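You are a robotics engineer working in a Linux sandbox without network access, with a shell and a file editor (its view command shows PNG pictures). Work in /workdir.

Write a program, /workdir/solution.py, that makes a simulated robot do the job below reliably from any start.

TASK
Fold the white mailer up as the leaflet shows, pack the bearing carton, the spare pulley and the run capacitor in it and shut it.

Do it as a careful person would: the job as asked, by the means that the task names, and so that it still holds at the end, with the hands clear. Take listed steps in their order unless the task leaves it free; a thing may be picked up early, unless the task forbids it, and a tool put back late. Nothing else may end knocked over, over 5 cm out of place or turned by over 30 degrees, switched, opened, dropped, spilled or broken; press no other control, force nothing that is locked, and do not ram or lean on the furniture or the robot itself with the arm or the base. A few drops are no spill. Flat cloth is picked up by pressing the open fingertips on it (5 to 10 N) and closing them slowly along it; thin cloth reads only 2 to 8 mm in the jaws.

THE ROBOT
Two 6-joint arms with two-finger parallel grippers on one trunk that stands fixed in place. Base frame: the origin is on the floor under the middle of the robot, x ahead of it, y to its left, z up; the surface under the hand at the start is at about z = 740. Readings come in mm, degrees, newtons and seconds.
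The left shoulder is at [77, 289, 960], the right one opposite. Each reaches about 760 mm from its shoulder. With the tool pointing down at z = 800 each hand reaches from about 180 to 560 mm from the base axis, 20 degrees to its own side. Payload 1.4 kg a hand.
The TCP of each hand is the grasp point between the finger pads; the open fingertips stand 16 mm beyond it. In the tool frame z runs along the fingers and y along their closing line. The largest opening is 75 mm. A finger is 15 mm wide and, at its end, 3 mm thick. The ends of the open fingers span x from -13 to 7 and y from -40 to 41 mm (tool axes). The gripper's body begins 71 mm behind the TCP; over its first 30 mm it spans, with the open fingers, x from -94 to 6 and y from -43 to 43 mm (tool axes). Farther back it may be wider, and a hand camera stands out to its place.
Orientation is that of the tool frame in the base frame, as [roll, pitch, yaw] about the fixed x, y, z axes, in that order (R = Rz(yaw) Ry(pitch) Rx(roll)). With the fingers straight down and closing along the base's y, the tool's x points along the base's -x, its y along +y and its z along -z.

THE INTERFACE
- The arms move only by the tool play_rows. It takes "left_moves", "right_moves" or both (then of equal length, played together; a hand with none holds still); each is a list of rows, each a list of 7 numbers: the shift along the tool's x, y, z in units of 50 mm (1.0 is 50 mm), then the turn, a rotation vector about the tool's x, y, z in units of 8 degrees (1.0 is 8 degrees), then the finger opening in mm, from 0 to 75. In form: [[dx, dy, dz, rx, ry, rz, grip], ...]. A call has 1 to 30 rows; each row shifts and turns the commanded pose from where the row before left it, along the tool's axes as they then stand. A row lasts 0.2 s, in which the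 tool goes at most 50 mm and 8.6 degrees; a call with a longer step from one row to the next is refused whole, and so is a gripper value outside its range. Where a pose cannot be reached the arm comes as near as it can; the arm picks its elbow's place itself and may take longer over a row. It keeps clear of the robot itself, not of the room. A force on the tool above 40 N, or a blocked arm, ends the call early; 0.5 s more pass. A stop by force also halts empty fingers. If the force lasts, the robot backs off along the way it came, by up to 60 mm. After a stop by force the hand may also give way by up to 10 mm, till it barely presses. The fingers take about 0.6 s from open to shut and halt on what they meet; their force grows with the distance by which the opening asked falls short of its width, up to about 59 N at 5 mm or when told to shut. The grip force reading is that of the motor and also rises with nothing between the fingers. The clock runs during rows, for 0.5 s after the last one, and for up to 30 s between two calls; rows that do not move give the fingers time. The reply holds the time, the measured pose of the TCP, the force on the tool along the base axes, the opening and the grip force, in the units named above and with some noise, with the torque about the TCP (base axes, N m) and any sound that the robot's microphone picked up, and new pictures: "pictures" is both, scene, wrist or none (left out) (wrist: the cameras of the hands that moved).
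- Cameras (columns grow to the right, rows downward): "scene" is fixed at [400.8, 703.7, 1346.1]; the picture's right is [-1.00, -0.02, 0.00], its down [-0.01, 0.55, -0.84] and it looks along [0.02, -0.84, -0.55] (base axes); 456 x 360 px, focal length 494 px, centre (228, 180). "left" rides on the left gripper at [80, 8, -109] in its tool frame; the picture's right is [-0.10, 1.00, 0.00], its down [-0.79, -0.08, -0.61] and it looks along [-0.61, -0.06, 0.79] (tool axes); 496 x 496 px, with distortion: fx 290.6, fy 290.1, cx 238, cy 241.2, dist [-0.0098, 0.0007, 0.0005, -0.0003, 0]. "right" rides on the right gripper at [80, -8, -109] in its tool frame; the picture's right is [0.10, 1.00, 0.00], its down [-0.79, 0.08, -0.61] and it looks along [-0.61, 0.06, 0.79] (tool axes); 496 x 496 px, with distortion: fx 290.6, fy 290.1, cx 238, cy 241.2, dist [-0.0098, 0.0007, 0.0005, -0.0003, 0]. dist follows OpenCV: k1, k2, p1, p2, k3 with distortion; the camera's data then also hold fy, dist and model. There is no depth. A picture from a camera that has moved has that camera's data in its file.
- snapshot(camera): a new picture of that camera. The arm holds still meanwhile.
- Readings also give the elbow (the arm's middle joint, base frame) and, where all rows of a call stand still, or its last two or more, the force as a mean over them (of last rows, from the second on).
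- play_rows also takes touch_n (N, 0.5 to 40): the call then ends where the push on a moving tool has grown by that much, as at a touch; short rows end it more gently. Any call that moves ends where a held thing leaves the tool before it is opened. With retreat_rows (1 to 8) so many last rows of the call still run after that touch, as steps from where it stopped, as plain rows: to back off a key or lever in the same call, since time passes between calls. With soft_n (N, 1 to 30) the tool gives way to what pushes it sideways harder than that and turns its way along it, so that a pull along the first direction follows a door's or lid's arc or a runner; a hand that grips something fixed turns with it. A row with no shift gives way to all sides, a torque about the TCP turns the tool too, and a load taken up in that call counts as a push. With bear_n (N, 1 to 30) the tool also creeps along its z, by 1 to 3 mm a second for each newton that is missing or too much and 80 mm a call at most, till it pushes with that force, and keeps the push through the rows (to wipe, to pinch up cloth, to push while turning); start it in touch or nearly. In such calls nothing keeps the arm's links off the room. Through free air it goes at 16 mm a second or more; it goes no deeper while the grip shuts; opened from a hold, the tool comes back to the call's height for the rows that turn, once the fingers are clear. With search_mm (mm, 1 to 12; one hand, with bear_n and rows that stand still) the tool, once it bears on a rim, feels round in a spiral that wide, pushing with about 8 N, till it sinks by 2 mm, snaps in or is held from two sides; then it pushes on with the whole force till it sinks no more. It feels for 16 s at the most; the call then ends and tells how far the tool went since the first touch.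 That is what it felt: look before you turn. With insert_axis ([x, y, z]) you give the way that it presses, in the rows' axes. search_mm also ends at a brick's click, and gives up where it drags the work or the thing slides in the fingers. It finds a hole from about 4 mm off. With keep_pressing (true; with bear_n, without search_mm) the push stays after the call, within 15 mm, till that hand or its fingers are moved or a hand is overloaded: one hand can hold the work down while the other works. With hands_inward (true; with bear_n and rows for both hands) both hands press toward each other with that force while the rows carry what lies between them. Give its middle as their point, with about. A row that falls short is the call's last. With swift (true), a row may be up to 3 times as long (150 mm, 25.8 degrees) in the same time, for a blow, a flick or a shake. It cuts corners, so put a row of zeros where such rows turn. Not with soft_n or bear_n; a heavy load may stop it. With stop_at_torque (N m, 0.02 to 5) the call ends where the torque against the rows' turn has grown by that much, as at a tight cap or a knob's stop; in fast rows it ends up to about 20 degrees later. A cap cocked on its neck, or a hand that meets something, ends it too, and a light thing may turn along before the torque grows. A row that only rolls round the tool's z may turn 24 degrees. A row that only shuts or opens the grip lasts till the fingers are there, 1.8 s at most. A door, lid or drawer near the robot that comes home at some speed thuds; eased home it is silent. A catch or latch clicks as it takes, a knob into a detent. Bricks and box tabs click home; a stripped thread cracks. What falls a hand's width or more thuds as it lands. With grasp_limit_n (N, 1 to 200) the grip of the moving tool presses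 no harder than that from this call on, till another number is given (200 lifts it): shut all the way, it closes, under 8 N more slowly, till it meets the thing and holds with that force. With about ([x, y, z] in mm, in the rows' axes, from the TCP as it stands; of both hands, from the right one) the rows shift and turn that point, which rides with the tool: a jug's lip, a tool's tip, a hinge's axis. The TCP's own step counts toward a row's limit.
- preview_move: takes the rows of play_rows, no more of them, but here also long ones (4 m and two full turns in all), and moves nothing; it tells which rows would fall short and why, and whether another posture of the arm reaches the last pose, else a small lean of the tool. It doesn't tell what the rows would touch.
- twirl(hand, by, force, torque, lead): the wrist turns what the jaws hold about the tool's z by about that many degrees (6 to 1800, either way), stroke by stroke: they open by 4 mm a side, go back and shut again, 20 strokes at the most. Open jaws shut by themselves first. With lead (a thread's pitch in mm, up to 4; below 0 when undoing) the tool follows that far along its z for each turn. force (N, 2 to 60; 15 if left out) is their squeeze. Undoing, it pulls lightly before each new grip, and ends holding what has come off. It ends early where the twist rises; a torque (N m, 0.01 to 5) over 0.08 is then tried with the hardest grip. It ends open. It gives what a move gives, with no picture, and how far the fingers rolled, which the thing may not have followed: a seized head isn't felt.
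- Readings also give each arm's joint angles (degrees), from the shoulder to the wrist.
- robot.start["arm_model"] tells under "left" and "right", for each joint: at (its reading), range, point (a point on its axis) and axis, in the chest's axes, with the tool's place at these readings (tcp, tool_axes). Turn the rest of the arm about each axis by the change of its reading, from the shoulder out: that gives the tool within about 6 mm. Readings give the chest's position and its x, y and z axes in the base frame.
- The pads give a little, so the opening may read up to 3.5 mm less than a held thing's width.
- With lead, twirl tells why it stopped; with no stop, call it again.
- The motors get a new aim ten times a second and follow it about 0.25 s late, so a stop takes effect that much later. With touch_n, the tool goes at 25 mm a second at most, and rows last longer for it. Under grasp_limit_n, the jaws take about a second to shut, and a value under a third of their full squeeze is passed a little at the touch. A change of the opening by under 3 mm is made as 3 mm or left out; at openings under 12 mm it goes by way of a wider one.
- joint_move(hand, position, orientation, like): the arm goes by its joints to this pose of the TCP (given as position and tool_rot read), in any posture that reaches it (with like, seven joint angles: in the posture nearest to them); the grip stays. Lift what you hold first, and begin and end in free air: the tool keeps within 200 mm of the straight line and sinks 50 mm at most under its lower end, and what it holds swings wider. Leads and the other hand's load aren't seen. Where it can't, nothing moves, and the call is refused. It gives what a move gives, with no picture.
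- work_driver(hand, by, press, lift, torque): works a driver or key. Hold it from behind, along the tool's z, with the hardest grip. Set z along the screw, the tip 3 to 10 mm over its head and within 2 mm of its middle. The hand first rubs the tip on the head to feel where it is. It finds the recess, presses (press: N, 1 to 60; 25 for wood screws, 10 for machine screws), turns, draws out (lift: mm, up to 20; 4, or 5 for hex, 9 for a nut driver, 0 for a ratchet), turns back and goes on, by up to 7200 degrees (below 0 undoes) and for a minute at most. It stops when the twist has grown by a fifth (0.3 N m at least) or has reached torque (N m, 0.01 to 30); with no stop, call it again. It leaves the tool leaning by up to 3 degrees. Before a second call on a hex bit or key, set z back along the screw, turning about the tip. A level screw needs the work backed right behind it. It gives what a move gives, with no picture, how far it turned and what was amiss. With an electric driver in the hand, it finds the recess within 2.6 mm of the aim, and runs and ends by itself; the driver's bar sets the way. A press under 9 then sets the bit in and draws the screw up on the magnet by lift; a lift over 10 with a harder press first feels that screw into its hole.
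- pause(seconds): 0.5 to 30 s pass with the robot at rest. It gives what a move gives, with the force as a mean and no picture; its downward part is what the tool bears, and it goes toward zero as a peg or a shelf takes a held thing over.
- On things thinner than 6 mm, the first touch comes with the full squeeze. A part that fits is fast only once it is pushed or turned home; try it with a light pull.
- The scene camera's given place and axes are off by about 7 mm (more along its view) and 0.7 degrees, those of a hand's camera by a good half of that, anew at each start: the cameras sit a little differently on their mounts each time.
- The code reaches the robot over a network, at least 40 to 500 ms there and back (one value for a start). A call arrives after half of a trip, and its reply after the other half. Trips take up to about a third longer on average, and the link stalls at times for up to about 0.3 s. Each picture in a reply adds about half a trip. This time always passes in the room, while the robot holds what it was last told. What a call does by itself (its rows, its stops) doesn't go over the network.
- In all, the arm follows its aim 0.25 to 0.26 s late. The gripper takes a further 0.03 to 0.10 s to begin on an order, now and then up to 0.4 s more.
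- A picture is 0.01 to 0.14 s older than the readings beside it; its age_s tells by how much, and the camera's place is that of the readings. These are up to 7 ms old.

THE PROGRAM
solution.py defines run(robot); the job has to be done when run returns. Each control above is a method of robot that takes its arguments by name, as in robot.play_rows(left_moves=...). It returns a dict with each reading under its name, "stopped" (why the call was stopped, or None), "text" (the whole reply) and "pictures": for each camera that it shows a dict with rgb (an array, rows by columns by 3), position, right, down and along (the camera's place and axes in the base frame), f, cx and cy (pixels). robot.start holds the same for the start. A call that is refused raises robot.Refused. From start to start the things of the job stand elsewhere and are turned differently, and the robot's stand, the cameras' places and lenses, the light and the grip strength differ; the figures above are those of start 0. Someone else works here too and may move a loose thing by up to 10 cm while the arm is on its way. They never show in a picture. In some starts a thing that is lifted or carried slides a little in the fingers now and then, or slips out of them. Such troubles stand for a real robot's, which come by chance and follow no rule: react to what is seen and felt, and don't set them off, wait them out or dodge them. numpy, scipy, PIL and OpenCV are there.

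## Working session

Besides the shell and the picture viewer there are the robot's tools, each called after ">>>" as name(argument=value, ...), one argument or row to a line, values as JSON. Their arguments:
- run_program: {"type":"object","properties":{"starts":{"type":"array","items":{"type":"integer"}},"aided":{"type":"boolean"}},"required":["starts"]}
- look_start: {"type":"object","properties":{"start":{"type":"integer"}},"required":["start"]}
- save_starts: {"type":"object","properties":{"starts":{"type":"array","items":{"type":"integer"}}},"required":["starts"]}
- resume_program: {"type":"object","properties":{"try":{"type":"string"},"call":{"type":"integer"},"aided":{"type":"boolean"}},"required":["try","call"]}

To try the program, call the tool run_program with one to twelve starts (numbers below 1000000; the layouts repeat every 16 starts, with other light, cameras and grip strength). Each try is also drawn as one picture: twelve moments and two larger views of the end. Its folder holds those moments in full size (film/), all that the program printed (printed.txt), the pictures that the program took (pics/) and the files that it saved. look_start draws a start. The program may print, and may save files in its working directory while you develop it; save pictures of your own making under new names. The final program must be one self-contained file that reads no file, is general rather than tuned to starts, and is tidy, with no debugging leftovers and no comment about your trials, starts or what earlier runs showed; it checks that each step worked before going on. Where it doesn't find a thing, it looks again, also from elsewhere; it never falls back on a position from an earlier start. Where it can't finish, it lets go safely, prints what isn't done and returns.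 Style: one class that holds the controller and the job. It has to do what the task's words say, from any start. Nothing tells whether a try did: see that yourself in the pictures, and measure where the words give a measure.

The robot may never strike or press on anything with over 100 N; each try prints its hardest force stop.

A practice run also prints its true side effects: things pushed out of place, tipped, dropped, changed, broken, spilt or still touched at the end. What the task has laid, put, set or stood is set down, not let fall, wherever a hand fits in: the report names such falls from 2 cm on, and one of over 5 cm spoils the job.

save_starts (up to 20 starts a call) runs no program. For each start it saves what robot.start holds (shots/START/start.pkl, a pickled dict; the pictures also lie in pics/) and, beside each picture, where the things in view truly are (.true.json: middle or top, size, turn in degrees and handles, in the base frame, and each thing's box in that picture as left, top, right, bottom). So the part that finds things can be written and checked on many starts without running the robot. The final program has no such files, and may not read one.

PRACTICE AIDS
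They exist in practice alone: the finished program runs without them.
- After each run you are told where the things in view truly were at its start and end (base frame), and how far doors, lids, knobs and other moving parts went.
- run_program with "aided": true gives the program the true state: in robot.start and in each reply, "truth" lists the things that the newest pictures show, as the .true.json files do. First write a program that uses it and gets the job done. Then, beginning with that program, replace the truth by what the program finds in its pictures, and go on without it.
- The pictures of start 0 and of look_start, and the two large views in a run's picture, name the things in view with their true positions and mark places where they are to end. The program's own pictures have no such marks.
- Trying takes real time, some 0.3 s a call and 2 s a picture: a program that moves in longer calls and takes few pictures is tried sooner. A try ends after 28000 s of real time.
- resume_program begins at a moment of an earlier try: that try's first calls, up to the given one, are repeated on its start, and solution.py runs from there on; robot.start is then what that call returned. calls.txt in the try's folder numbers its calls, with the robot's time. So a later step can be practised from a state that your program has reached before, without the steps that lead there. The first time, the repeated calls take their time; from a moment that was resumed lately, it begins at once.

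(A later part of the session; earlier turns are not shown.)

```bash
cd /workdir; cat p/ctl.py p/look.py
```

```text
class Stuck(Exception):
    """A step could not be done."""


class MailerJob:
    """The controller of both arms and the job that they do."""

    def __init__(self, robot):
        self.robot = robot
        self.reply = robot.start
        self.random = np.random.default_rng(0)
        self.error = {hand: ERROR_MEAN.copy() for hand in HANDS}
        self.command = {hand: self.read_pose(hand) for hand in HANDS}
        self.key = {hand: self.here(hand, OPEN) for hand in HANDS}
        self.squeezing = dict.fromkeys(HANDS, False)
        self.clicks = 0
        self.mount = {}
        for hand in HANDS:
            (p, R), picture = self.read_pose(hand), robot.start['pictures'][hand]
            self.mount[hand] = (picture['position'] - p) @ R, R.T @ camera_axes(picture)
        self.scene = robot.start['pictures']['scene']['position'], camera_axes(robot.start['pictures']['scene'])
        self.tint = dict.fromkeys([*HANDS, 'scene'], 0.03)
        self.shape, self.doubt = dict(FLAT), dict.fromkeys(FLAT, 0.0)
        self.room, self.blocks = None, {}
        self.watching, self.seen_from = dict.fromkeys(HANDS), dict.fromkeys(HANDS)
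        self.latched, self.packed, self.cramped = [], [], []

    # ------------------------------------------------------------ readings

    def read_pose(self, hand):
        R = Rotation.from_euler('xyz', self.reply[f'{hand}_tool_rot'], degrees=True).as_matrix()
        return np.array(self.reply[f'{hand}_position'], float), R

    def read_joints(self, hand):
        return joints(hand, *self.read_pose(hand))[0]

    def here(self, hand, grip=None):
        """Where the hand truly is, as a waypoint."""
        p, R = true_pose(hand, self.read_joints(hand), self.error[hand])
        return Key(p, R, self.key[hand].grip if grip is None else grip, ZERO, TIP, {})

    def gap(self, hand):
        return self.reply[f'{hand}_finger_gap']

    def place(self):
        return {name: self.shape[name] for name in PLACE}

    def spot(self):
        return np.array([self.shape[name] for name in PLACE])

    def shaped(self, change):
        return {**self.shape, **change}

    def on(self, panel, point, change={}):
        """A point of a panel, given as in the flat blank, in the base frame."""
        R, t = frame(self.shaped(change), panel)
        return R @ point + t

    # ------------------------------------------------------------ moving

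    def aim(self, hand, key):
        """The joint angles to command for a waypoint, and the degrees of room that the joints have left."""
        q, stretch = reading_for(hand, key.p, key.R, self.error[hand])
        if key.force.any():
            q = q + give(hand, q, key.force, key.at)
        aimed = chain(hand, q)
        body = block_gaps((aimed.p + aimed.R @ CAMERA)[None], *PLANK)[0] - 34
        return q, min((q - JOINT_LOW).min(), (JOINT_HIGH - q).min(), stretch / 2, (q[2] + 68) / 2, body / 2)

    def rows(self, hand, path):
        """Rows for play_rows along a path, and the waypoint that each one heads for."""
        rows, heads = [], []
        p, R = self.command[hand]
        for i, key in enumerate(path):
            goal = chain(hand, self.aim(hand, key)[0])
            w = turn_of(R.T @ goal.R)
            count = int(np.ceil(max(1, np.linalg.norm(goal.p - p) / 48, np.linalg.norm(w) / 8.4)))
            shift, w = (goal.p - p) / count, w / count
            grip = 0 if self.squeezing[hand] else np.clip(key.grip, 0, OPEN)
            for _ in range(count):
                rows.append([float(v) for v in (*(R.T @ shift / 50), *(w / 8), grip)])
                p, R = p + shift, R @ turn(w)
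                heads.append((i, p, R))
        return rows, heads

    def call(self, control, **arguments):
        try:
            self.reply = {**self.reply, **getattr(self.robot, control)(**arguments)}
        except self.robot.Refused as refusal:
            raise Stuck(f'{control} was refused: {refusal}') from None
        self.clicks += sum(heard.count('click') for heard in re.findall('heard:.*', self.reply['text']))

    def anchor(self, hand):
        """Give the arm an aim that is known exactly: the pose that it has."""
        self.command[hand] = self.read_pose(hand)
        self.key[hand] = self.here(hand)
        try:
            self.call('joint_move', hand=hand, position=self.reply[f'{hand}_position'],
                      orientation=self.reply[f'{hand}_tool_rot'], like=self.reply[f'{hand}_joint angles'])
        except Stuck:
            pass

    def recover(self, hand):
        """A stop makes both arms drop their aims; take them up again, and let the other hand push as before."""
        other, key = OTHER[hand], self.key[OTHER[hand]]
        self.anchor(hand)
        self.command[other] = self.read_pose(other)
        if key.force.any():
            rows, heads = self.rows(other, between([self.here(other), key], 8))
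            self.call('play_rows', **{f'{other}_moves': rows[:30]})
            self.command[other] = self.read_pose(other) if self.reply['stopped'] else heads[:30][-1][1:]

    def play(self, hand, path, again=0, **options):
        """Follow a path, going on `again` times after a stop.  Returns False where a force or the arm's reach ended it."""
        rows, heads = self.rows(hand, path)
        self.watching[hand] = None
        for first in range(0, len(rows), 30):
            part = heads[first:first + 30]
            self.call('play_rows', **{f'{hand}_moves': rows[first:first + 30]}, **options)
            self.key[hand], self.command[hand] = path[part[-1][0]], part[-1][1:]
            text = self.reply['text']
            if self.reply['stopped'] or 'out of reach' in text:
                self.recover(hand)
                row = re.search(r'(?:in|can:) row (\d+)', text)
                again -= 0.2 if 'left the tool' in text else 1
                if not row or again <= -1:
                    return False
                return self.play(hand, path[part[min(int(row[1]), len(part)) - 1][0]:], again, **options)
        return True

    def move(self, hand, keys, step=8, hold=0, **options):
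        """Go through waypoints in straight lines, and stay for some rows at the last."""
        path = between([self.key[hand], *keys], step)
        return self.play(hand, path + path[-1:] * hold, **options)

    def squeeze(self, hand, force):
        """Shut the jaws and keep them squeezing; returns the opening at which they halt."""
        self.squeezing[hand] = True
        self.play(hand, [self.key[hand]], grasp_limit_n=force)
        self.play(hand, [self.key[hand]] * 2)
        self.key[hand] = self.key[hand]._replace(grip=self.gap(hand))
        return self.gap(hand)

    def let_go(self, hand, keys, **options):
        """Stop squeezing, and go through waypoints."""
        self.squeezing[hand] = False
        return self.move(hand, keys, again=2, **options)

    # ------------------------------------------------------------ planning

    def arm(self, hand):
        return arm_balls(hand, self.key[hand].p, self.key[hand].R, self.key[hand].grip)

    def clearance(self, hand, key, other, touch=()):
        """The least gap between the arm and anything that it is not meant to touch; `other` is the other arm."""
        balls = arm_balls(hand, key.p, key.R, key.grip)
        if self.squeezing[hand] and key.grip > 30:
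            balls = np.vstack([balls, (*key.p + 10 * key.R[:, 2], 34)])
        points, radii = balls[:, :3], balls[:, 3]
        card = panel_gaps(self.shaped(key.change), points) - radii
        table = points[:, 2] - radii - TABLE
        touch = (*touch, *key.touch)
        for name in touch:
            if name == 'table' or name in INDEX:
                (table if name == 'table' else card[INDEX[name]])[:FINGERS] = 99
        gaps = [card.min(), table.min(), (block_gaps(points, *PLANK) - radii).min() - 8]
        gaps += [(block_gaps(points, *block) - radii).min() for name, block in self.blocks.items() if name not in touch]
        return min(*gaps, (cdist(points, other[:, :3]) - radii[:, None] - other[:, 3]).min(initial=999) - 25)

    def plan(self, move, tries=90, other=NOTHING):
        """The best free values of a move: their cost, the room that they leave, and the values themselves."""
        hand, (low, liked, high) = move.hand, np.array(move.ranges, float).T

        def judge(flip, values):
            keys = move.make(flip, *values)
            rooms = np.array([self.aim(hand, key)[1] for key in keys])
            gaps = np.array([self.clearance(hand, key, other, move.touch) for key in keys])
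            cost = np.sum(np.maximum(7 - rooms, 0) ** 2) + np.sum(np.maximum(12 - gaps, 0) ** 2) / 4
            cost += 8 * np.sum(np.maximum(2 - rooms, 0) ** 2 + np.maximum(2 - gaps, 0) ** 2)
            cost += 30 * np.sum(((values - liked) / (high - low + 1e-9)) ** 2)
            return cost, min(rooms.min(), gaps.min() + 4), (flip, *values)

        def improved(best, spreads):
            for spread in spreads:
                if best[0] > 1:
                    flip, *values = best[2]
                    step = self.random.normal(0, spread, len(low)) * (high - low) * (self.random.random(len(low)) < 0.7)
                    best = min(best, judge(flip, np.clip(values + step, low, high)))
            return best

        found = [judge(flip, liked) for flip in move.flips] + [judge(hint[0], np.array(hint[1:])) for hint in move.hints]
        if min(found)[0] > 1:
            found = [improved(best, np.geomspace(0.6, 0.2, tries // 3)) for best in sorted(found)[:4]]
        return improved(min(found), np.geomspace(0.25, 0.02, tries))

    def choose(self, move, avoid=NOTHING):
        """The best values of a move, clear of the other arm; raises Stuck where none leave room."""
        other = np.vstack([self.arm(OTHER[move.hand]), avoid])
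        best = self.plan(move, other=other)
        if best[1] < 2:
            best = min(best, self.plan(move, 300, other))
        if best[1] < 0:
            if set(move.touch) & set(CREASES):
                self.cramped.append((move, self.spot()))
            raise Stuck(f'the {move.hand} hand has no room')
        return best[2]

    def easiest(self, build):
        """For the hand that can do a move more easily: the cost, the room, and the move with its best values."""
        (cost, room, values), move = min((self.plan(move, 45), move) for move in map(build, HANDS))
        return cost, room, move._replace(hints=[values])

    def make_way(self, move):
        """Take the other hand out of the way of a move."""
        values = move.hints[0] if move.hints else self.plan(move, 45)[2]
        self.watch(OTHER[move.hand], np.vstack([arm_balls(move.hand, *key[:3])[FINGERS:] for key in move.make(*values)]))
        return move._replace(hints=[values])

    def easier(self, build):
        return self.make_way(self.easiest(build)[2])

    def route(self, hand, goal):
        """A path through free air to a waypoint, by the joints."""
        def key_of(q):
            return goal._replace(force=ZERO, change={}, touch=(), **dict(zip('pR', true_pose(hand, q, self.error[hand]))))

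        def line(a, b, step):
            count = int(np.abs((b - a) * (1.3, 1.3, 1, .7, .6, .4)).max() / step) + 1
            return [a + (b - a) * t for t in np.arange(1, count + 1) / count]

        other = self.arm(OTHER[hand])
        ends = [self.aim(hand, key._replace(force=ZERO))[0] for key in (self.key[hand], goal)]
        tight = [self.clearance(hand, key_of(q), other) - 2 for q in ends]

        def free(a, b):
            for q in line(a, b, 2.5):
                need = min(15, *(gap + np.abs(q - end).max() * 0.7 for gap, end in zip(tight, ends)))
                if self.clearance(hand, key_of(q), other) < need:
                    return False
            return True

        trees = [[(ends[0],)], [(ends[1],)]]
        nodes = ends if free(*ends) else None
        for attempt in range(600):
            if nodes is not None:
                break
            grown, far = trees[attempt % 2], trees[1 - attempt % 2]
            branch = grown[self.random.integers(len(grown))]
            step = self.random.normal(0, 1, 6) * (12, 12, 12, 18, 18, 25) + (0, -8, -4, 4, 0, 0) + (far[0][0] - branch[-1]) * 0.2
            q = np.clip(branch[-1] + step, JOINT_LOW + (60, 30, 12, 6, 20, 6), JOINT_HIGH - (60, 6, 6, 6, 20, 6))
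            if free(branch[-1], q):
                grown.append((*branch, q))
                near = min(far, key=lambda other: np.abs(other[-1] - q).sum())
                if free(q, near[-1]):
                    nodes = [*grown[-1], *near[::-1]][::1 - 2 * (attempt % 2)]
        if nodes is None:
            raise Stuck(f'the {hand} hand finds no free way')
        path, i = [], 0
        while i < len(nodes) - 1:
            j = next(j for j in range(len(nodes) - 1, i, -1) if j == i + 1 or free(nodes[i], nodes[j]))
            path += [key_of(q) for q in line(nodes[i], nodes[j], 3.5)]
            i = j
        return path

    def travel(self, hand, goal):
        for _ in range(3):
            if self.play(hand, self.route(hand, goal)):
                return
            self.move(hand, [backed(self.key[hand], 15, 15)])
        raise Stuck(f'the {hand} arm is stopped on its way')

    # ------------------------------------------------------------ looking

    def view(self, camera, spread, picture=None):
        """A new picture (or the given one) from a camera whose pose is known to within a spread."""
        if picture is None:
            self.call('snapshot', camera=camera)
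            picture = self.reply['pictures'][camera]
        q, pose = None, self.scene
        if camera in HANDS:
            tool = camera_axes(picture) @ self.mount[camera][1].T
            q = joints(camera, picture['position'] - tool @ self.mount[camera][0], tool)[0]
            pose = camera_pose(camera, q, self.error[camera], self.mount[camera])
        balls = [arm_balls(hand, *self.here(hand)[:2], self.gap(hand)) for hand in HANDS]
        balls += [body_balls(hand, self.read_joints(hand)) for hand in HANDS]
        return make_view(camera, picture, q, *pose, spread, np.vstack(balls), self.tint[camera])

    def go_look(self, hand, target, pitch, side, roll=0, distance=330, heading=None, avoid=NOTHING):
        """Point the hand's camera at a target, about as given: leaning ahead and to the left, and rolled."""
        if heading is None:
            heading = np.degrees(np.arctan2(*(target - SHOULDER[hand])[1::-1]))

        def make(flip, pitch, side, roll, distance):
            aimed = turn(UP * heading) @ turn(-EY * pitch) @ turn(EX * side) @ axes(-UP, EY)
            key = key_at(target - aimed[:, 2] * distance, aimed @ turn(UP * roll) @ turn(EY * 20), OPEN, at=CAMERA)
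            return [key, backed(key, -25, -10)]

        ranges = [(pitch - 30, pitch, pitch + 40), (side - 25, side, side + 25), (roll - 60, roll, roll + 60),
                  (distance - 50, distance, distance + 120)]
        self.travel(hand, make(*self.choose(Move(hand, make, ranges, flips=(1,)), avoid))[0])

    def middle(self):
        return self.on('floor', (0, 25, 0))

    def watch(self, hand, avoid=NOTHING):
        """Take the hand out of the way, to its own side, and keep its camera on the mailer."""
        moved = self.watching[hand] is None or np.linalg.norm(self.watching[hand] - self.middle()) > 50
        if moved or self.clearance(hand, self.key[hand], avoid) < 12:
            try:
                self.go_look(hand, self.middle() + UP * 30, 15, SIDE[hand] * 45, 0, 500, 0, avoid)
            except Stuck:
                self.go_look(hand, SHOULDER[hand] + (330, -SIDE[hand] * 30, -220), 0, 0, 0, 440, 0)
            self.watching[hand] = self.middle()

    def expect(self, change, spread):
        """Note what a move should have done to the mailer, and how far that may be off."""
        self.shape.update(change)
        self.doubt.update({name: max(spread * (0.35 if name == 'yaw' else 1), self.doubt[name]) for name in change})
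        self.seen_from = dict.fromkeys(HANDS)

    def observe(self, hand, *needed):
        """Look at the mailer, if need be from several sides, until its place and the named creases are known."""
        other = 'scene' if self.squeezing[OTHER[hand]] else OTHER[hand]
        views = [self.view(hand, (0.6, 0.15)), self.view(other, (2.5, 0.4))]
        fixed = [f'{side} {part}' for side in self.latched for part in SIDE_PARTS]
        least = {**{name: 1 if name in fixed or abs(self.shape[name]) < 3 else 2.4 for name in CREASES}, 'x': 7, 'y': 7, 'yaw': 2.5}
        spread = {name: max(self.doubt[name], least.get(name, 0.01)) for name in FLAT}
        for attempt, (pitch, side) in enumerate([(30, 0), (20, 35 * SIDE[hand]), (20, -30 * SIDE[hand]), (0, 0)]):
            fit = recognise(views, self.shape, spread, fixed)
            known = all(fit.doubt[name] < {'yaw': 0.8}.get(name, 3.2) and name not in fit.lost for name in (*PLACE, *needed))
            surprising = any(abs(fit.shape[name] - self.shape[name]) > 2.5 * spread[name] + 4 for name in (*PLACE, *CREASES))
            known &= attempt > 1 or not (surprising or fit.found < 0.55 or fit.shape['tipped'] != self.shape['tipped'])
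            if fit.found > 0.42 and (known or attempt == 3):
                self.shape, self.doubt = {**fit.shape, 'tilt': 0.0}, fit.doubt
                self.seen_from[hand] = self.key[hand]
                self.follow_parts(fit.views)
                return fit.views
            if attempt < 3:
                self.go_look(hand, self.middle() + UP * 30, pitch, side, 0, 330 if fit.found > 0.55 else 420)
                views = [self.view(hand, (0.6, 0.15)), *views[:3]]
        raise Stuck('the mailer is not recognised')

    def approach(self, move, *needed):
        """Go to the first waypoint of a move and make sure of the mailer from there; returns the move's values."""
        hand = move.hand
        for _ in range(3):
            values = self.choose(move)
            first, second = move.make(*values)[:2]
            self.travel(hand, first)
            seen = self.seen_from[hand]
            if seen is None or np.linalg.norm(seen.p - first.p) > 60 or any(self.doubt[name] > 3.2 for name in needed):
                self.observe(hand, *needed)
            keys = move.make(*values)
            if np.linalg.norm(keys[1].p - second.p) < 12:
                if np.linalg.norm(keys[0].p - self.key[hand].p) > 3:
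                    self.travel(hand, keys[0])
                return values
        raise Stuck('the mailer does not keep still')

    def note_part(self, part, centre, yaw, *_):
        for other in PARTS:
            if other in self.blocks and np.linalg.norm(self.blocks[other][0] - centre) < 25:
                del self.blocks[other]
        self.blocks[part] = centre, turn(UP * yaw), PARTS[part].half

    def follow_parts(self, views):
        """Bring the places of the parts up to date; one that is not seen where it lay is forgotten, and looked for."""
        masks = [part_mask(view, self.shape) for view in views]
        for part in PARTS:
            if part in self.blocks:
                quality, weight, centre, yaw = fit_part(views, masks, self.shape, part, self.blocks[part][0])
                rivals = (fit_part(views, masks, self.shape, other, centre)[0] for other in PARTS if other != part)
                if weight > 0.45 and (quality < 0.7 or quality < max(rivals)):
                    del self.blocks[part]
                elif weight > 0.3 and quality > 0.78:
                    self.note_part(part, centre, yaw)
        missing = [part for part in PARTS if part not in self.blocks and part not in self.packed]
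        if missing:
            for part, pose in find_parts(views, self.shape, self.room, missing).items():
                self.note_part(part, *pose)

    def search(self):
        """Look over the table and into the mailer for the parts whose places are not known."""
        room = self.room
        looks = [(room.origin + room.R @ (x, room.front + y, 0), 27) for x, y in ((-270, 230), (-430, 300), (150, 150))]
        for target, pitch in (looks[0], (self.on('floor', ZERO), 0), *looks[1:]):
            if all(part in self.blocks or part in self.packed for part in PARTS):
                return
            self.follow_parts(self.look_over(target, pitch + self.random.uniform(-7, 7), self.random.uniform(-15, 15)))

    def look_over(self, target, pitch, side):
        """Pictures of a place on the table, from the nearer hand and from the fixed camera."""
        hand = min(HANDS, key=lambda hand: np.linalg.norm(target - SHOULDER[hand]))
        self.watch(OTHER[hand])
        self.go_look(hand, target, pitch, side, 0, 330 + 2.5 * pitch)
        return [self.view(hand, (1, 0.2)), self.view('scene', (2.5, 0.4))]

    def find_blank(self):
        """Find the flat mailer anywhere in reach."""
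        views = [self.view(camera, (8, 3), picture) for camera, picture in self.robot.start['pictures'].items()]
        anywhere = {**FLAT, 'x': 370, 'y': -100, 'yaw': -90}, {**dict.fromkeys(FLAT, 0.01), 'x': 130, 'y': 150, 'yaw': 100}
        for hand, y in (('right', -200), ('left', 150), ('right', 0), (None, 0)):
            fits = sorted((locate([view], *anywhere) for view in views), key=lambda fit: -fit.score)
            if fits[0].found > 0.65 and fits[0].score > 35:
                self.shape = fits[0].shape
                self.note_room([fit for fit in fits if fit.found > 0.55 and fit.score > 15])
                return
            if hand:
                self.go_look(hand, np.array([400, y, TABLE]), 20, 0, 0, 420)
                views = [self.view(hand, (8, 3)), self.view('scene', (8, 3))]
        raise Stuck('the mailer is nowhere to be seen')

    def sight(self, camera, fits):
        """Add a picture of the flat mailer to the fits, if it shows enough of it."""
        view = self.view(camera, (7, 0.7) if camera == 'scene' else (8, 3))
        for spread in (16, 50):
            fit = locate([view], self.shape, {**dict.fromkeys(FLAT, 0.01), 'x': spread, 'y': spread, 'yaw': spread / 4})
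            if fit.found > 0.6 and fit.score > 15:
                self.tint[camera] += np.median(view.warmth[(card_mask(fit.views[0], fit.shape) > 0) & (view.card > 0.5)]) / 2
                view.strengths.clear()
                fits.append(fit)
                self.shape = fit.shape if spread > 16 else self.shape
                return

    def survey(self):
        """Look at the flat mailer from many postures: that tells the arms' errors, and shows the table and the parts."""
        self.find_blank()
        for _ in range(3):
            fits = []
            self.watch('left')
            for hand in ('right', 'left'):
                for pitch, side, roll in SURVEY:
                    try:
                        self.go_look(hand, self.middle(), pitch, side, roll, 280)
                    except Stuck:
                        continue
                    self.sight(hand, fits)
                if fits:
                    self.note_room(fits)
                self.watch(hand)
            for camera in (*HANDS, 'scene'):
                self.sight(camera, fits)
            errors, scene, shape, misses = calibrate([sighting(fit) for fit in fits], self.mount, self.scene, self.shape)
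            cameras = [fit.views[0].camera for fit in fits]
            if min(map(cameras.count, HANDS)) > 4 and np.sort(misses)[-2] < 5:
                break
        else:
            raise Stuck('the arms cannot be calibrated')
        self.error, self.scene, self.shape = errors, scene, shape
        self.key = {hand: self.here(hand) for hand in HANDS}
        self.note_room(fits)
        self.observe('left')
        self.search()

    def note_room(self, fits):
        """Find the free part of the table; what lies behind it and to its right counts as walls."""
        views, (floor, centre) = [copy(fit.views[0]) for fit in fits], frame(self.shape, 'floor')
        for view, fit in zip(views, fits):
            t, R = sighting(fit)[2:4]
            view.t, view.R = floor @ t + centre, floor @ R
        room = self.room = find_room(views, self.shape)
        for name, low, high in (('leaflet', (room.board - 10, room.back + 10, 0), (room.right, room.back + 200, 300)),
                                ('beside', (room.right + 5, room.front + 130, -300), (room.right + 600, room.back + 200, 280))):
            self.blocks[name] = room.origin + room.R @ np.add(low, high) / 2, room.R, np.subtract(high, low) / 2
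```

```bash
cd /workdir; cat p/dev.py p/off.py p/mk.sh p/xall.py w/dryall.py w/dry.py w/s.sh
```

```text
import sys, pickle, json, traceback, time
np.set_printoptions(precision=1, suppress=True, linewidth=200)
def things(t):
    if isinstance(t, dict): t = t.get('things', t)
    return {x['name'].replace('white mailer ', ''): x for x in t or []}
TNAME = {'front': 'front wall', 'back': 'back wall', 'lid': 'lid', 'tuck': 'tuck flap'}
for _s in HANDS:
    TNAME.update({f'{_s} front ear': f'{_s} front ear', f'{_s} back ear': f'{_s} back ear', f'{_s} outer': f'{_s} outer wall', f'{_s} top': f'{_s} wall top', f'{_s} inner': f'{_s} inner wall', f'{_s} wing': f'{_s} lid wing'})
def short(n): return ''.join(w[0] for w in n.split()) if ' ' in n else n
def true_shape(T,shape,ref):
    shape={**FLAT,**shape}
    for n,t in TNAME.items():
        if t in T: shape[n]=T[t]['now']
    zs=[T[t]['pivot'][2] for t in ('front wall','left outer wall','right outer wall') if t in T]
    if zs: shape['tipped']=float(min(zs)>756)
    R = turn(UP * ref[2]); cal = lambda p: R @ np.array(p, float) + (*ref[:2], 0); A, B = [], []
    for n, t in TNAME.items():
        if t in T:
            Rs, ts = frame({**shape, 'x': 0, 'y': 0, 'yaw': 0, 'tilt': 0}, n); P = PANELS[n]
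            mid = np.r_[P.hinge[:2] + np.abs(cross(P.out, UP))[:2] * (P.outline.min(0) + P.outline.max(0)) / 2, 0]
            if 'wing' not in n and 'ear' not in n: A.append((Rs @ mid + ts)[:2]); B.append(cal(T[t]['pivot'])[:2])
    if len(A)>2:
        A, B = np.array(A) @ (1, 1j), np.array(B) @ (1, 1j); r = np.sum((B - B.mean()) * np.conj(A - A.mean())); r /= abs(r); c = B.mean() - r * A.mean()
        shape.update(x=c.real, y=c.imag, yaw=np.degrees(np.angle(r)))
    return shape
class Dev(MailerJob):
    SKIP = ('cramped', 'play', 'settle', 'cpu', 'robot', 'reply', 'out', 'T', 'pics', 't0')
    def __init__(self, robot):
        self.n = 0; self.out = open('out.txt', 'w', buffering=1); self.ref = None; self.T = {}; self.pics = []; self.t0 = time.time(); self.marks = 0
        if len(robot.start.get('pictures') or ()) < 3: self.robot, self.reply = robot, robot.start
        else: super().__init__(robot)
    def resume(self, run, n): self.load(f'/workdir/runs/{run}/st{n}.pkl'); self.n = n
    def resume_ob(self, run, n):
        d = pickle.load(open(f'/workdir/runs/{run}/ob{n}.pkl', 'rb')); self.load(d['before']); self.shape = {**FLAT, **d['after']}; self.doubt = dict.fromkeys(FLAT, 1.0); self.n = n
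    def tell(self, label, cams=('left', 'right', 'scene')):
        self.T = {}
        for cam in cams: self.call('snapshot', camera=cam)
        t = true_shape(self.T, self.shape, self.ref); z = {short(k): round(self.T[TNAME[k]]['pivot'][2] - 741.5) for k in ('left outer', 'right outer', 'front', 'back') if TNAME[k] in self.T}
        self.say('  T', self.n, label, np.array([t[k] for k in PLACE]).round().astype(int), ' '.join(f'{short(k)}={t[k]:.0f}' for k in CREASES if TNAME[k] in self.T and abs(t[k]) > 2.5 and k.split()[0] not in self.latched), z)
    def say(self, *a): print(*a, file=self.out)
    def state(self): return {k: (v if k not in ('key', 'seen_from') else {h: x and tuple(x) for h, x in v.items()}) if k != 'room' else v and tuple(v) for k, v in self.__dict__.items() if k not in self.SKIP}
    def keep(self): pickle.dump(self.state(), open(f'st{self.n}.pkl', 'wb'))
    def load(self, f):
        self.__dict__.update(pickle.load(open(f, 'rb')) if isinstance(f, str) else f); self.room = self.room and Room(*self.room)
        self.shape = {**FLAT, **self.shape}; self.doubt = {**FLAT, **self.doubt}; self.cramped = []
        for k in ('key', 'seen_from'): setattr(self, k, {h: x and Key(*x) for h, x in getattr(self, k).items()})
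    def call(self, control, **a):
        t = time.time(); self.cpu = getattr(self, 'cpu', 0)
        if t - self.t0 > 3900: raise TimeoutError
        try: super().call(control, **a); self.cpu += time.time() - t
        except Stuck as e: self.say('REFUSED', self.n, e); raise
        finally: self.n += 1
        if control == 'snapshot': self.T.update(things(self.reply.get('truth'))); return
        txt = [l for l in self.reply['text'].split('\n') if not l.startswith(('left_', 'right_', 'time', 'chest', 'left joints', 'right joints', 'stops so far'))]
        if txt: self.say('TXT', self.n, ' '.join(txt)[:170])
    def choose(self, move, avoid=NOTHING):
        name = move.make.__qualname__.split('.')[1]; v = super().choose(move, avoid)
        if name != 'go_look':
            keys = move.make(*v); o = self.arm(OTHER[move.hand])
            self.say('  plan', move.hand[0], name, f'q{min(self.aim(move.hand, k)[1] for k in keys):.0f} gap{min(self.clearance(move.hand, k, o, move.touch) for k in keys):.0f}', v[0], np.array(v[1:]).round())
        return v
    def search(self):
        if not all(p in self.blocks or p in self.packed for p in PARTS):
            self.T = {}; self.pics = []; before = pickle.loads(pickle.dumps(self.state())); miss = [p[:3] for p in PARTS if p not in self.blocks and p not in self.packed]
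            try: super().search()
            finally: self.say('  SEARCH', self.n, miss, len(self.pics), self.parts()); pickle.dump(dict(pics=self.pics, T=self.T, before=before), open(f'se{self.n}.pkl', 'wb'))
    def look_over(self, *a):
        n = len(self.pics); v = super().look_over(*a)
        if sys._getframe(1).f_code.co_name == 'all_inside':
            pickle.dump(dict(pics=self.pics[n:], T=self.T, before=self.state()), open(f'in{self.n}.pkl', 'wb')); self.say('  INSIDE', self.n, {p[:3]: round(x[2], 2) for p, x in find_parts(v, self.shape, self.room, PARTS).items()})
        return v
    def squeeze(self, hand, force):
        g = super().squeeze(hand, force); self.gaps = getattr(self, 'gaps', []) + [round(g)]; return g
    def off(self, hand):
        k, h = self.key[hand], self.here(hand); F = frame(self.shape, 'floor')[0]; c = frame(self.shape, 'floor')[1] - UP * CARD / 2
        tips = [(h.p + h.R @ (TIP + s * EY * self.gap(hand) / 2) - c) @ F for s in (1, -1)]
        self.say('   at', self.n, *tips, 'turn', turn_of(h.R @ k.R.T) @ F, 'F', np.array(self.reply[hand + '_ft_force']) @ F, 'gap', self.gap(hand))
    def slide(self, place): self.say('  SLIDE', self.n, np.round(place)); super().slide(place)
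    def drag(self, part, goal): self.say('  DRAG', self.n, part, self.blocks[part][0][:2].round(), goal[:2].round()); super().drag(part, goal)
    def view(self, camera, spread, picture=None):
        v = super().view(camera, spread, picture); self.pics.append(dict(n=self.n, camera=camera, lens=v.lens, q=v.q, t=v.t, R=v.R, spread=spread, tint=self.tint[camera], arms={h: (*self.here(h)[:2], self.gap(h), self.read_joints(h)) for h in HANDS})); return v
    def repeat(self, what, done, step, tries):
        def marked():
            self.keep(); self.say(f'== {self.n} {what} ({time.time()-self.t0:.0f}s)'); step()
        super().repeat(what, done, marked, tries)
    def trouble(self, what, trouble): self.say('TROUBLE', self.n, what, trouble)
    def survey(self):
        try: super().survey()
        finally:
            if self.ref is None: pickle.dump(dict(pics=self.pics, T=self.T), open('survey.pkl', 'wb'))
        self.say('SURVEY', self.n, np.array([*self.place().values()]), 'ref', self.ref, 'room', round(turn_of(self.room.R)[2]), np.array(self.room[2:]), self.parts(), f'{time.time()-self.t0:.0f}s'); self.keep()
    def parts(self):
        out = []
        for n in PARTS:
            if n in self.T and n not in self.packed:
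                c = turn(UP * self.ref[2]) @ self.T[n]['centre'] + (*self.ref[:2], 0); m = 180 if n[0] == 'r' else 90
                if n not in self.blocks: out.append(n[:3] + '?'); continue
                e = np.linalg.norm((self.blocks[n][0] - c)[:2]); a = 0 if n[0] == 's' else (turn_of(self.blocks[n][1])[2] - self.T[n]['yaw'] - self.ref[2] + m / 2) % m - m / 2
                if e > 8 or abs(a) > 10: out.append(f'{n[:3]}:{e:.0f}/{a:.0f}')
        return ' '.join(out)
    def observe(self, hand, *needed):
        if self.ref is None:
            pickle.dump(dict(pics=self.pics, T=self.T), open('survey.pkl', 'wb'))
            t = true_shape(self.T, FLAT, (0, 0, 0)); d = self.shape['yaw'] - t['yaw']
            self.ref = np.r_[np.array([self.shape['x'], self.shape['y']]) - turn(UP * d)[:2, :2] @ (t['x'], t['y']), d] if self.T else np.zeros(3)
        self.T = {}; self.pics = []; before = self.state(); before = pickle.loads(pickle.dumps(before)); n0 = self.n
        try: return super().observe(hand, *needed)
        finally:
            t = true_shape(self.T, self.shape, self.ref); s = self.shape
            pickle.dump(dict(pics=self.pics, T=self.T, before=before, after=dict(s), needed=needed), open(f'ob{self.n}.pkl', 'wb'))
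            bad = ' '.join(f'{short(k)}:{wrap(s[k]-t[k]):.0f}' for k in FLAT if abs(wrap(s[k] - t[k])) > (0.5 if k == 'tipped' else 1.5 if k == 'yaw' else 3.5 if k in PLACE else 4.5) and not (k.split()[0] in self.latched and 'wing' not in k))
            self.say('#', self.n, hand[0], len(self.pics), np.array([t[k] for k in PLACE]).round().astype(int), ' '.join(f'{short(k)}={t[k]:.0f}' for k in CREASES if abs(t[k]) > 2.5 and not (k.split()[0] in self.latched and 'wing' not in k)) + ' TIPPED' * int(t['tipped']), '!! ' * bool(bad) + bad, self.parts(), 'g' + str(self.gaps) if getattr(self, 'gaps', 0) else ''); self.gaps = []
def run(robot):
    c = Dev(robot)
    try: exp(c)
    except Stuck as e: c.say('STUCK', e)
    except Exception: c.say(traceback.format_exc()[-700:])
    c.keep(); c.say('END', c.n, f'{time.time()-c.t0:.0f}s, in calls {c.cpu:.0f}s')
import sys,os,time,glob
exec(''.join(open('/workdir/p/'+f).read() for f in('base.py','sight.py','ctl.py','look.py','job.py','dev.py')))
def truth(k):
    T={}
    for f in glob.glob(f'/workdir/shots/{k}/**/*.true.json',recursive=True): T.update(things(json.load(open(f))))
    return T
def start(k): return pickle.load(open(f'/workdir/shots/{k}/start.pkl','rb'))
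class Off(Dev):
    """runs the planners without a robot: moves are taken as done"""
    def __init__(s,k,quiet=False,routes=True):
        s.quiet=quiet; s.routes=routes; s.n=0; s.t0=time.time(); s.seen=[]; s.rooms=[]; s.notes=[]; s.plans=[]; s.arrows=[]; s.T={}; s.pics=[]
        if isinstance(k,(str,dict)): s.load(k); s.reply={}; return
        MailerJob.__init__(s,SimpleNamespace(start=start(k))); T=truth(k); s.shape=true_shape(T,FLAT,(0,0,0)); s.shape.update(dict.fromkeys(CREASES,0.0))
        s.true_room(k,T)
        for n in PARTS: s.note_part(n,np.r_[T[n]['centre'][:2],TABLE+PARTS[n].half[2]],T[n]['yaw'])
        for h in HANDS: s.watch(h)
    def true_room(s,k,T):
        r=Room(*pickle.load(open('/workdir/w/rooms.pkl','rb'))[k]); r=r._replace(right=min(r.right,r.left+975))
        global find_room
        old=find_room; find_room=lambda *a: r; s.note_room([]); find_room=old
    def say(s,*a):
        if not s.quiet: print(*a)
    def keep(s): pass
    def trouble(s,what,t): s.say('TROUBLE',what,t); s.notes.append(f'TROUBLE {what}: {t}')
    def here(s,hand,grip=None): return s.key[hand] if grip is None else MailerJob.here(s,hand,grip)
    def play(s,hand,path,again=0,**o):
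        s.key[hand]=path[-1]; s.watching[hand]=None; s.n+=1+len(path)//31; return True
    def route(s,hand,goal): return super().route(hand,goal) if s.routes else [goal._replace(force=ZERO,change={},touch=())]
    def squeeze(s,hand,f):
        name=sys._getframe(1).f_code.co_name; s.n+=2
        g={'prise':63,'pick_up':2*PARTS[sys._getframe(1).f_locals.get('part','spare pulley')].half[0]-1.5,'seat_tabs':9,'carry':sys._getframe(1).f_locals.get('width',0)-1.5,'take':sys._getframe(1).f_locals.get('thickness',3)}.get(name,3)
        s.key[hand]=s.key[hand]._replace(grip=g); s.squeezing[hand]=True; s.clicks+=2; return g
    def gap(s,hand): return s.key[hand].grip
    def expect(s,change,spread):
        name=sys._getframe(1).f_code.co_name; change=dict(change)
        if name=='fold_lying':
            for f,a in change.items():
                if a>0: change[f]=(28 if a<27 else 62 if f=='front' else 81)
        if name=='tilt_back': change['back']=0.59*sys._getframe(1).f_locals['keys'][-1].change['back']-14
        if name=='raise_front': change.update(front=86)
        if name=='slide':
            for t in np.linspace(0,1,12):
                sh={**s.shape,**{k:s.shape[k]+(change[k]-s.shape[k])*t for k in PLACE}}
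                for n in PARTS:
                    if n in s.blocks and panel_gaps(sh,s.blocks[n][0][None]).min()<28 and 'plough '+n not in s.notes: s.notes.append('plough '+n)
        if name=='fold_round': change={k:94 if 'wing' in k else 85 if 'ear' in k else v for k,v in change.items()}
        if name=='shut_lid': change={k:(91 if v==80 else v) if k=='lid' else v if v==90 else 56 if s.shape['tuck']>30 else 40 for k,v in change.items()}
        super().expect(change,spread)
    def observe(s,hand,*needed):
        s.doubt=dict.fromkeys(FLAT,1.0); s.seen_from[hand]=s.key[hand]; s.n+=2; s.seen.append((dict(s.key),dict(s.shape)))
    def search(s): pass
    def all_inside(s): s.look_over(s.on('floor',ZERO),0,0); return True
    def view(s,*a): return None
    def look_over(s,*a): return MailerJob.look_over(s,*a)
    def slide(s,place): s.notes.append('slide'+str(np.round(place).astype(int).tolist()).replace(' ','')); s.plans.append(s.shaped(dict(zip(PLACE,place)))); super().slide(place)
    def drag(s,part,goal): a=s.blocks[part][0]; s.notes.append(f'drag {part[0]} {reach(a):.0f}>{reach(goal):.0f}'); s.arrows.append((a,goal)); super().drag(part,goal)
    def why(s,move,values):
        hand=move.hand
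        for k in move.make(*values):
            b=arm_balls(hand,k.p,k.R,k.grip); P,r=b[:,:3],b[:,3]; card=panel_gaps(s.shaped(k.change),P)-r; t=P[:,2]-r-TABLE; touch=(*move.touch,*k.touch)
            for n in touch:
                if n=='table' or n in INDEX: (t if n=='table' else card[INDEX[n]])[:FINGERS]=99
            i,j=np.unravel_index(card.argmin(),card.shape); q,room=s.aim(hand,k); o=s.arm(OTHER[hand])
            G={f'{short(list(PANELS)[i])}/b{j-FINGERS}':card.min(),'table':t.min(),'plank':(block_gaps(P,*PLANK)-r).min()-8,'arm':(cdist(P,o[:,:3])-r[:,None]-o[:,3]).min()-25,**{n[:4]:(block_gaps(P,*B)-r).min() for n,B in s.blocks.items() if n not in touch}}
            if room<3 or min(G.values())<3: print('    ',q.round(),f'room {room:.0f}',{n:round(g) for n,g in G.items() if g<6})
    def choose(s,move,avoid=NOTHING):
        name=move.make.__qualname__.split('.')[1]; other=np.vstack([s.arm(OTHER[move.hand]),avoid]); best=s.plan(move,other=other)
        if best[1]<2: best=min(best,s.plan(move,300,other))
        if name=='go_look' and best[1]<0 and len(avoid): s.notes.append('farpark'); raise Stuck('park')
        if name!='go_look' or best[1]<0: s.rooms.append((move.hand[0]+':'+name,round(best[1])))
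        if name!='go_look': s.say('  plan',move.hand[0],name,np.array(best[:2]),best[2][0],np.array(best[2][1:]))
        if best[1]<1 and not s.quiet: s.why(move,best[2])
        if best[1]<0 and name!='go_look':
            if set(move.touch)&set(CREASES): s.cramped.append((move,s.spot()))
            raise Stuck('no room '+name)
        return best[2]
def draw(scenes,views=((-60,30),(30,25)),size=330,f='/workdir/w/v.png',scale=0.62):
    ims=[]
    for keys,shape in scenes:
      for az,el in views:
        im=np.full((size,size,3),235,'u1'); az=az+shape['yaw']; d=np.array([cos(el)*cos(az),cos(el)*sin(az),sin(el)]); r=unit(cross(UP,d)); u=cross(d,r); c=np.array([shape['x'],shape['y'],830])
        pr=lambda P:np.c_[(P-c)@r*scale+size/2,-(P-c)@u*scale+size/2]; L=[]
        for n,P in PANELS.items():
            R,t=frame(shape,n); W=np.c_[P.outline,np.zeros(len(P.outline))]@R.T+t; L.append(((W.mean(0)-c)@d-(500 if W[:,2].max()<750 else 0),'p',W,int(170+70*abs(R[:,2]@unit([.3,.5,.8])))))
        for h,k in keys.items():
            for i,b in enumerate(arm_balls(h,k.p,k.R,k.grip)): L.append(((b[:3]-c)@d,'b',b,(200,60,60) if i==FINGERS+11 else (70,70,160) if h=='left' else (60,130,60)))
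        for _,t,W,col in sorted(L,key=lambda x:x[0]):
            if t=='p': Q=pr(W).round().astype('i4'); cv2.fillPoly(im,[Q],(col,col,col-25)); cv2.polylines(im,[Q],True,(90,60,20),1)
            else: q=tuple(pr(W[None,:3])[0].round().astype(int).tolist()); cv2.circle(im,q,max(1,int(W[3]*scale)),col,-1); cv2.circle(im,q,max(1,int(W[3]*scale)),(20,20,20),1)
        ims.append(im)
    mosaic(ims,4,f)
def mosaic(ims,k=3,f='/workdir/w/v.png'):
    k=min(k,len(ims)); ims=list(ims)
    while len(ims)%k: ims.append(ims[0]*0)
    cv2.imwrite(f,np.vstack([np.hstack(ims[i:i+k]) for i in range(0,len(ims),k)])[...,::-1])
def plan_view(c,shapes=(),label='',sc=0.27,extra=()):
    im=np.full((int(1000*sc),int(1450*sc),3),255,'u1'); pr=lambda P:np.c_[(650-np.atleast_2d(P)[:,1])*sc,(900-np.atleast_2d(P)[:,0])*sc].round().astype('i4'); r=c.room
    rect=lambda o,R,x0,x1,y0,y1:pr(o+np.array([(x0,y0,0),(x1,y0,0),(x1,y1,0),(x0,y1,0)])@R.T)
    cv2.fillPoly(im,[rect(r.origin,r.R,r.left,r.right,r.front,r.back)],(240,220,180))
    for n,(o,R,h) in c.blocks.items(): cv2.fillPoly(im,[rect(o,R,-h[0],h[0],-h[1],h[1])],{'l':(200,200,200),'s':(60,60,60),'r':(0,150,0)}.get(n[0],(0,0,255) if n in PARTS else (170,190,255)))
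    for sh,col in zip([c.shape,*shapes],[(120,120,120),(255,0,0),(0,160,0)]):
        for n,P in PANELS.items(): R,t=frame(sh,n); cv2.polylines(im,[pr(P.outline@R[:,:2].T+t)],True,col,1)
    for h in HANDS: cv2.circle(im,tuple(pr(SHOULDER[h])[0].tolist()),4,(0,0,0),-1); cv2.circle(im,tuple(pr(SHOULDER[h])[0].tolist()),int(520*sc),(150,150,255),1)
    for a,b in extra: cv2.arrowedLine(im,tuple(pr(a)[0].tolist()),tuple(pr(b)[0].tolist()),(200,0,200),1)
    cv2.putText(im,label,(3,14),0,0.45,(0,0,0),1); cv2.rectangle(im,(0,0),(im.shape[1]-1,im.shape[0]-1),(0,0,0)); return im
def overlay(view,shape,k=1.3):
    im=view.lens['rgb'].copy(); im[view.robot<400]=im[view.robot<400]//2+np.array([60,0,60],'u1'); im=cv2.resize(im,None,fx=k,fy=k); e=edges(shape,view)
    for p,f in zip(e.pixel,e.faint): cv2.circle(im,tuple(np.rint((p+.5)*k-.5).astype(int).tolist()),1,(0,90,255) if f else (255,0,0),-1)
    if view.camera!='scene': im=im[::-1,::-1][int(100*k):]
    return cv2.resize(np.ascontiguousarray(im),(int(496*k),int(396*k)))
def view_of(p):
    balls=[arm_balls(h,*p['arms'][h][:3]) for h in HANDS]+[body_balls(h,p['arms'][h][3]) for h in HANDS]
    return make_view(p['camera'],p['lens'],p['q'],p['t'],p['R'],p['spread'],np.vstack(balls),p['tint'])
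cd /workdir; cat p/base.py p/sight.py p/ctl.py p/look.py p/job.py p/dev.py "$@" > solution.py; python3 -m py_compile solution.py
def exp(c):
    c.survey(); c.work(); c.say('DONE'); c.hands_off()
    for h in HANDS: c.watch(h)
exec(open('/workdir/p/off.py').read())
from multiprocessing import Pool
def one(k):
    c=Off(k,True,'r' in sys.argv[2:]); c0=Off(k,True,False); end='ok'
    try: c.work()
    except Stuck as e: end='STUCK '+str(e)
    print(k,end,c.n,' '.join(c.notes),'|',' '.join(f'{n}{r}' for n,r in c.rooms if r<3),flush=True)
    return plan_view(c0,c.plans[:2],str(k),extra=c.arrows)
with Pool(2) as p: mosaic(p.map(one,eval(sys.argv[1]),1),4)
exec(open('/workdir/p/off.py').read())
k=int(sys.argv[1]); c=Off(k)
try: c.work()
except Stuck as e: print('STUCK',e)
print(c.notes,c.n,time.time()-c.t0)
# s.sh run from to [width]
sed 's/  */ /g; s/\[ /[/g; s/\.\([] ]\)/\1/g; s,\.0\b,,g; s/ (the readings.*//; s/; the commanded.*//; s/the force on the tool passed its limit at//; s/stopped in row/row/; s/ hand)/)/; s/front=/f=/; s/back=/b=/' /workdir/runs/$1/out.txt | awk -v a=$2 -v b=$3 '{if($2+0>0 && $1!="plan")n=$2+0; if(n>=a && n<=b) print}' | grep -v '^==' | cut -c1-${4:-150}
```

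```bash
cd /workdir; time python3 w/dryall.py "range(16)" r 2>&1 | cut -c1-330
```

```text
0 ok 330 drag s 597>648 slide[388,-150,-96] drag r 634>501 | 
2 ok 341 drag b 537>623 slide[364,-180,-140] slide[388,-150,-96] drag r 629>554 | 
1 STUCK could not pack the parts: no room fetching 278 drag s 549>615 slide[364,-180,-140] slide[388,-165,-96] drag r 691>499 TROUBLE pack the parts: no room fetching drag r 691>499 TROUBLE pack the parts: no room fetching drag r 691>499 TROUBLE pack the parts: no room fetching drag r 691>499 TROUBLE pack the parts: no room fetc
4 ok 362 slide[348,75,-52] slide[364,150,-48] drag b 417>498 slide[404,180,-72] slide[396,135,-84] | r:rolling1
3 STUCK could not pack the parts: no room fetching 277 slide[364,-165,-136] slide[372,-150,-92] drag r 521>517 drag s 696>501 TROUBLE pack the parts: no room fetching drag s 696>501 TROUBLE pack the parts: no room fetching drag s 696>501 TROUBLE pack the parts: no room fetching drag s 696>501 TROUBLE pack the parts: no room fetc
6 ok 319 slide[364,-180,-140] slide[380,-165,-96] drag r 555>516 | r:carrying2
5 ok 371 drag b 586>631 slide[340,-195,-140] TROUBLE tilt the back wall up: no room lifting slide[356,-180,-136] slide[396,-150,-100] drag s 589>496 drag b 631>498 | r:lifting-2
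7 ok 332 drag s 707>541 drag b 740>636 slide[388,-150,-96] drag r 578>490 | r:fetching2
8 ok 332 slide[364,-135,-128] drag b 387>480 slide[388,150,-84] drag r 330>411 | 
9 ok 345 drag s 714>622 slide[364,-180,-140] slide[388,-150,-96] drag r 637>518 drag b 703>506 | 
10 ok 337 slide[364,-180,-140] slide[364,-150,-92] drag r 627>502 drag r 502>507 | 
11 ok 340 slide[356,-165,-136] slide[388,-150,-96] drag r 548>501 | 
12 ok 350 slide[340,0,-61] drag s 428>478 slide[364,150,-48] drag b 383>458 slide[396,195,-80] slide[396,135,-84] | 
13 ok 318 slide[364,-180,-140] slide[380,-150,-92] drag r 581>522 | 
15 ok 361 slide[332,60,-73] slide[364,150,-48] drag r 364>345 slide[388,195,-80] slide[396,135,-84] drag s 490>463 | 
14 STUCK could not pack the parts: no room fetching 313 slide[340,-180,-148] TROUBLE tilt the back wall up: no room lifting slide[348,-180,-156] drag b 538>485 slide[364,-165,-92] slide[396,-135,-96] drag r 618>499 drag s 698>498 TROUBLE pack the parts: no room fetching drag s 698>498 TROUBLE pack the parts: no room fetching dra
real	7m22.012s
user	13m32.433s
sys	0m10.921s
```

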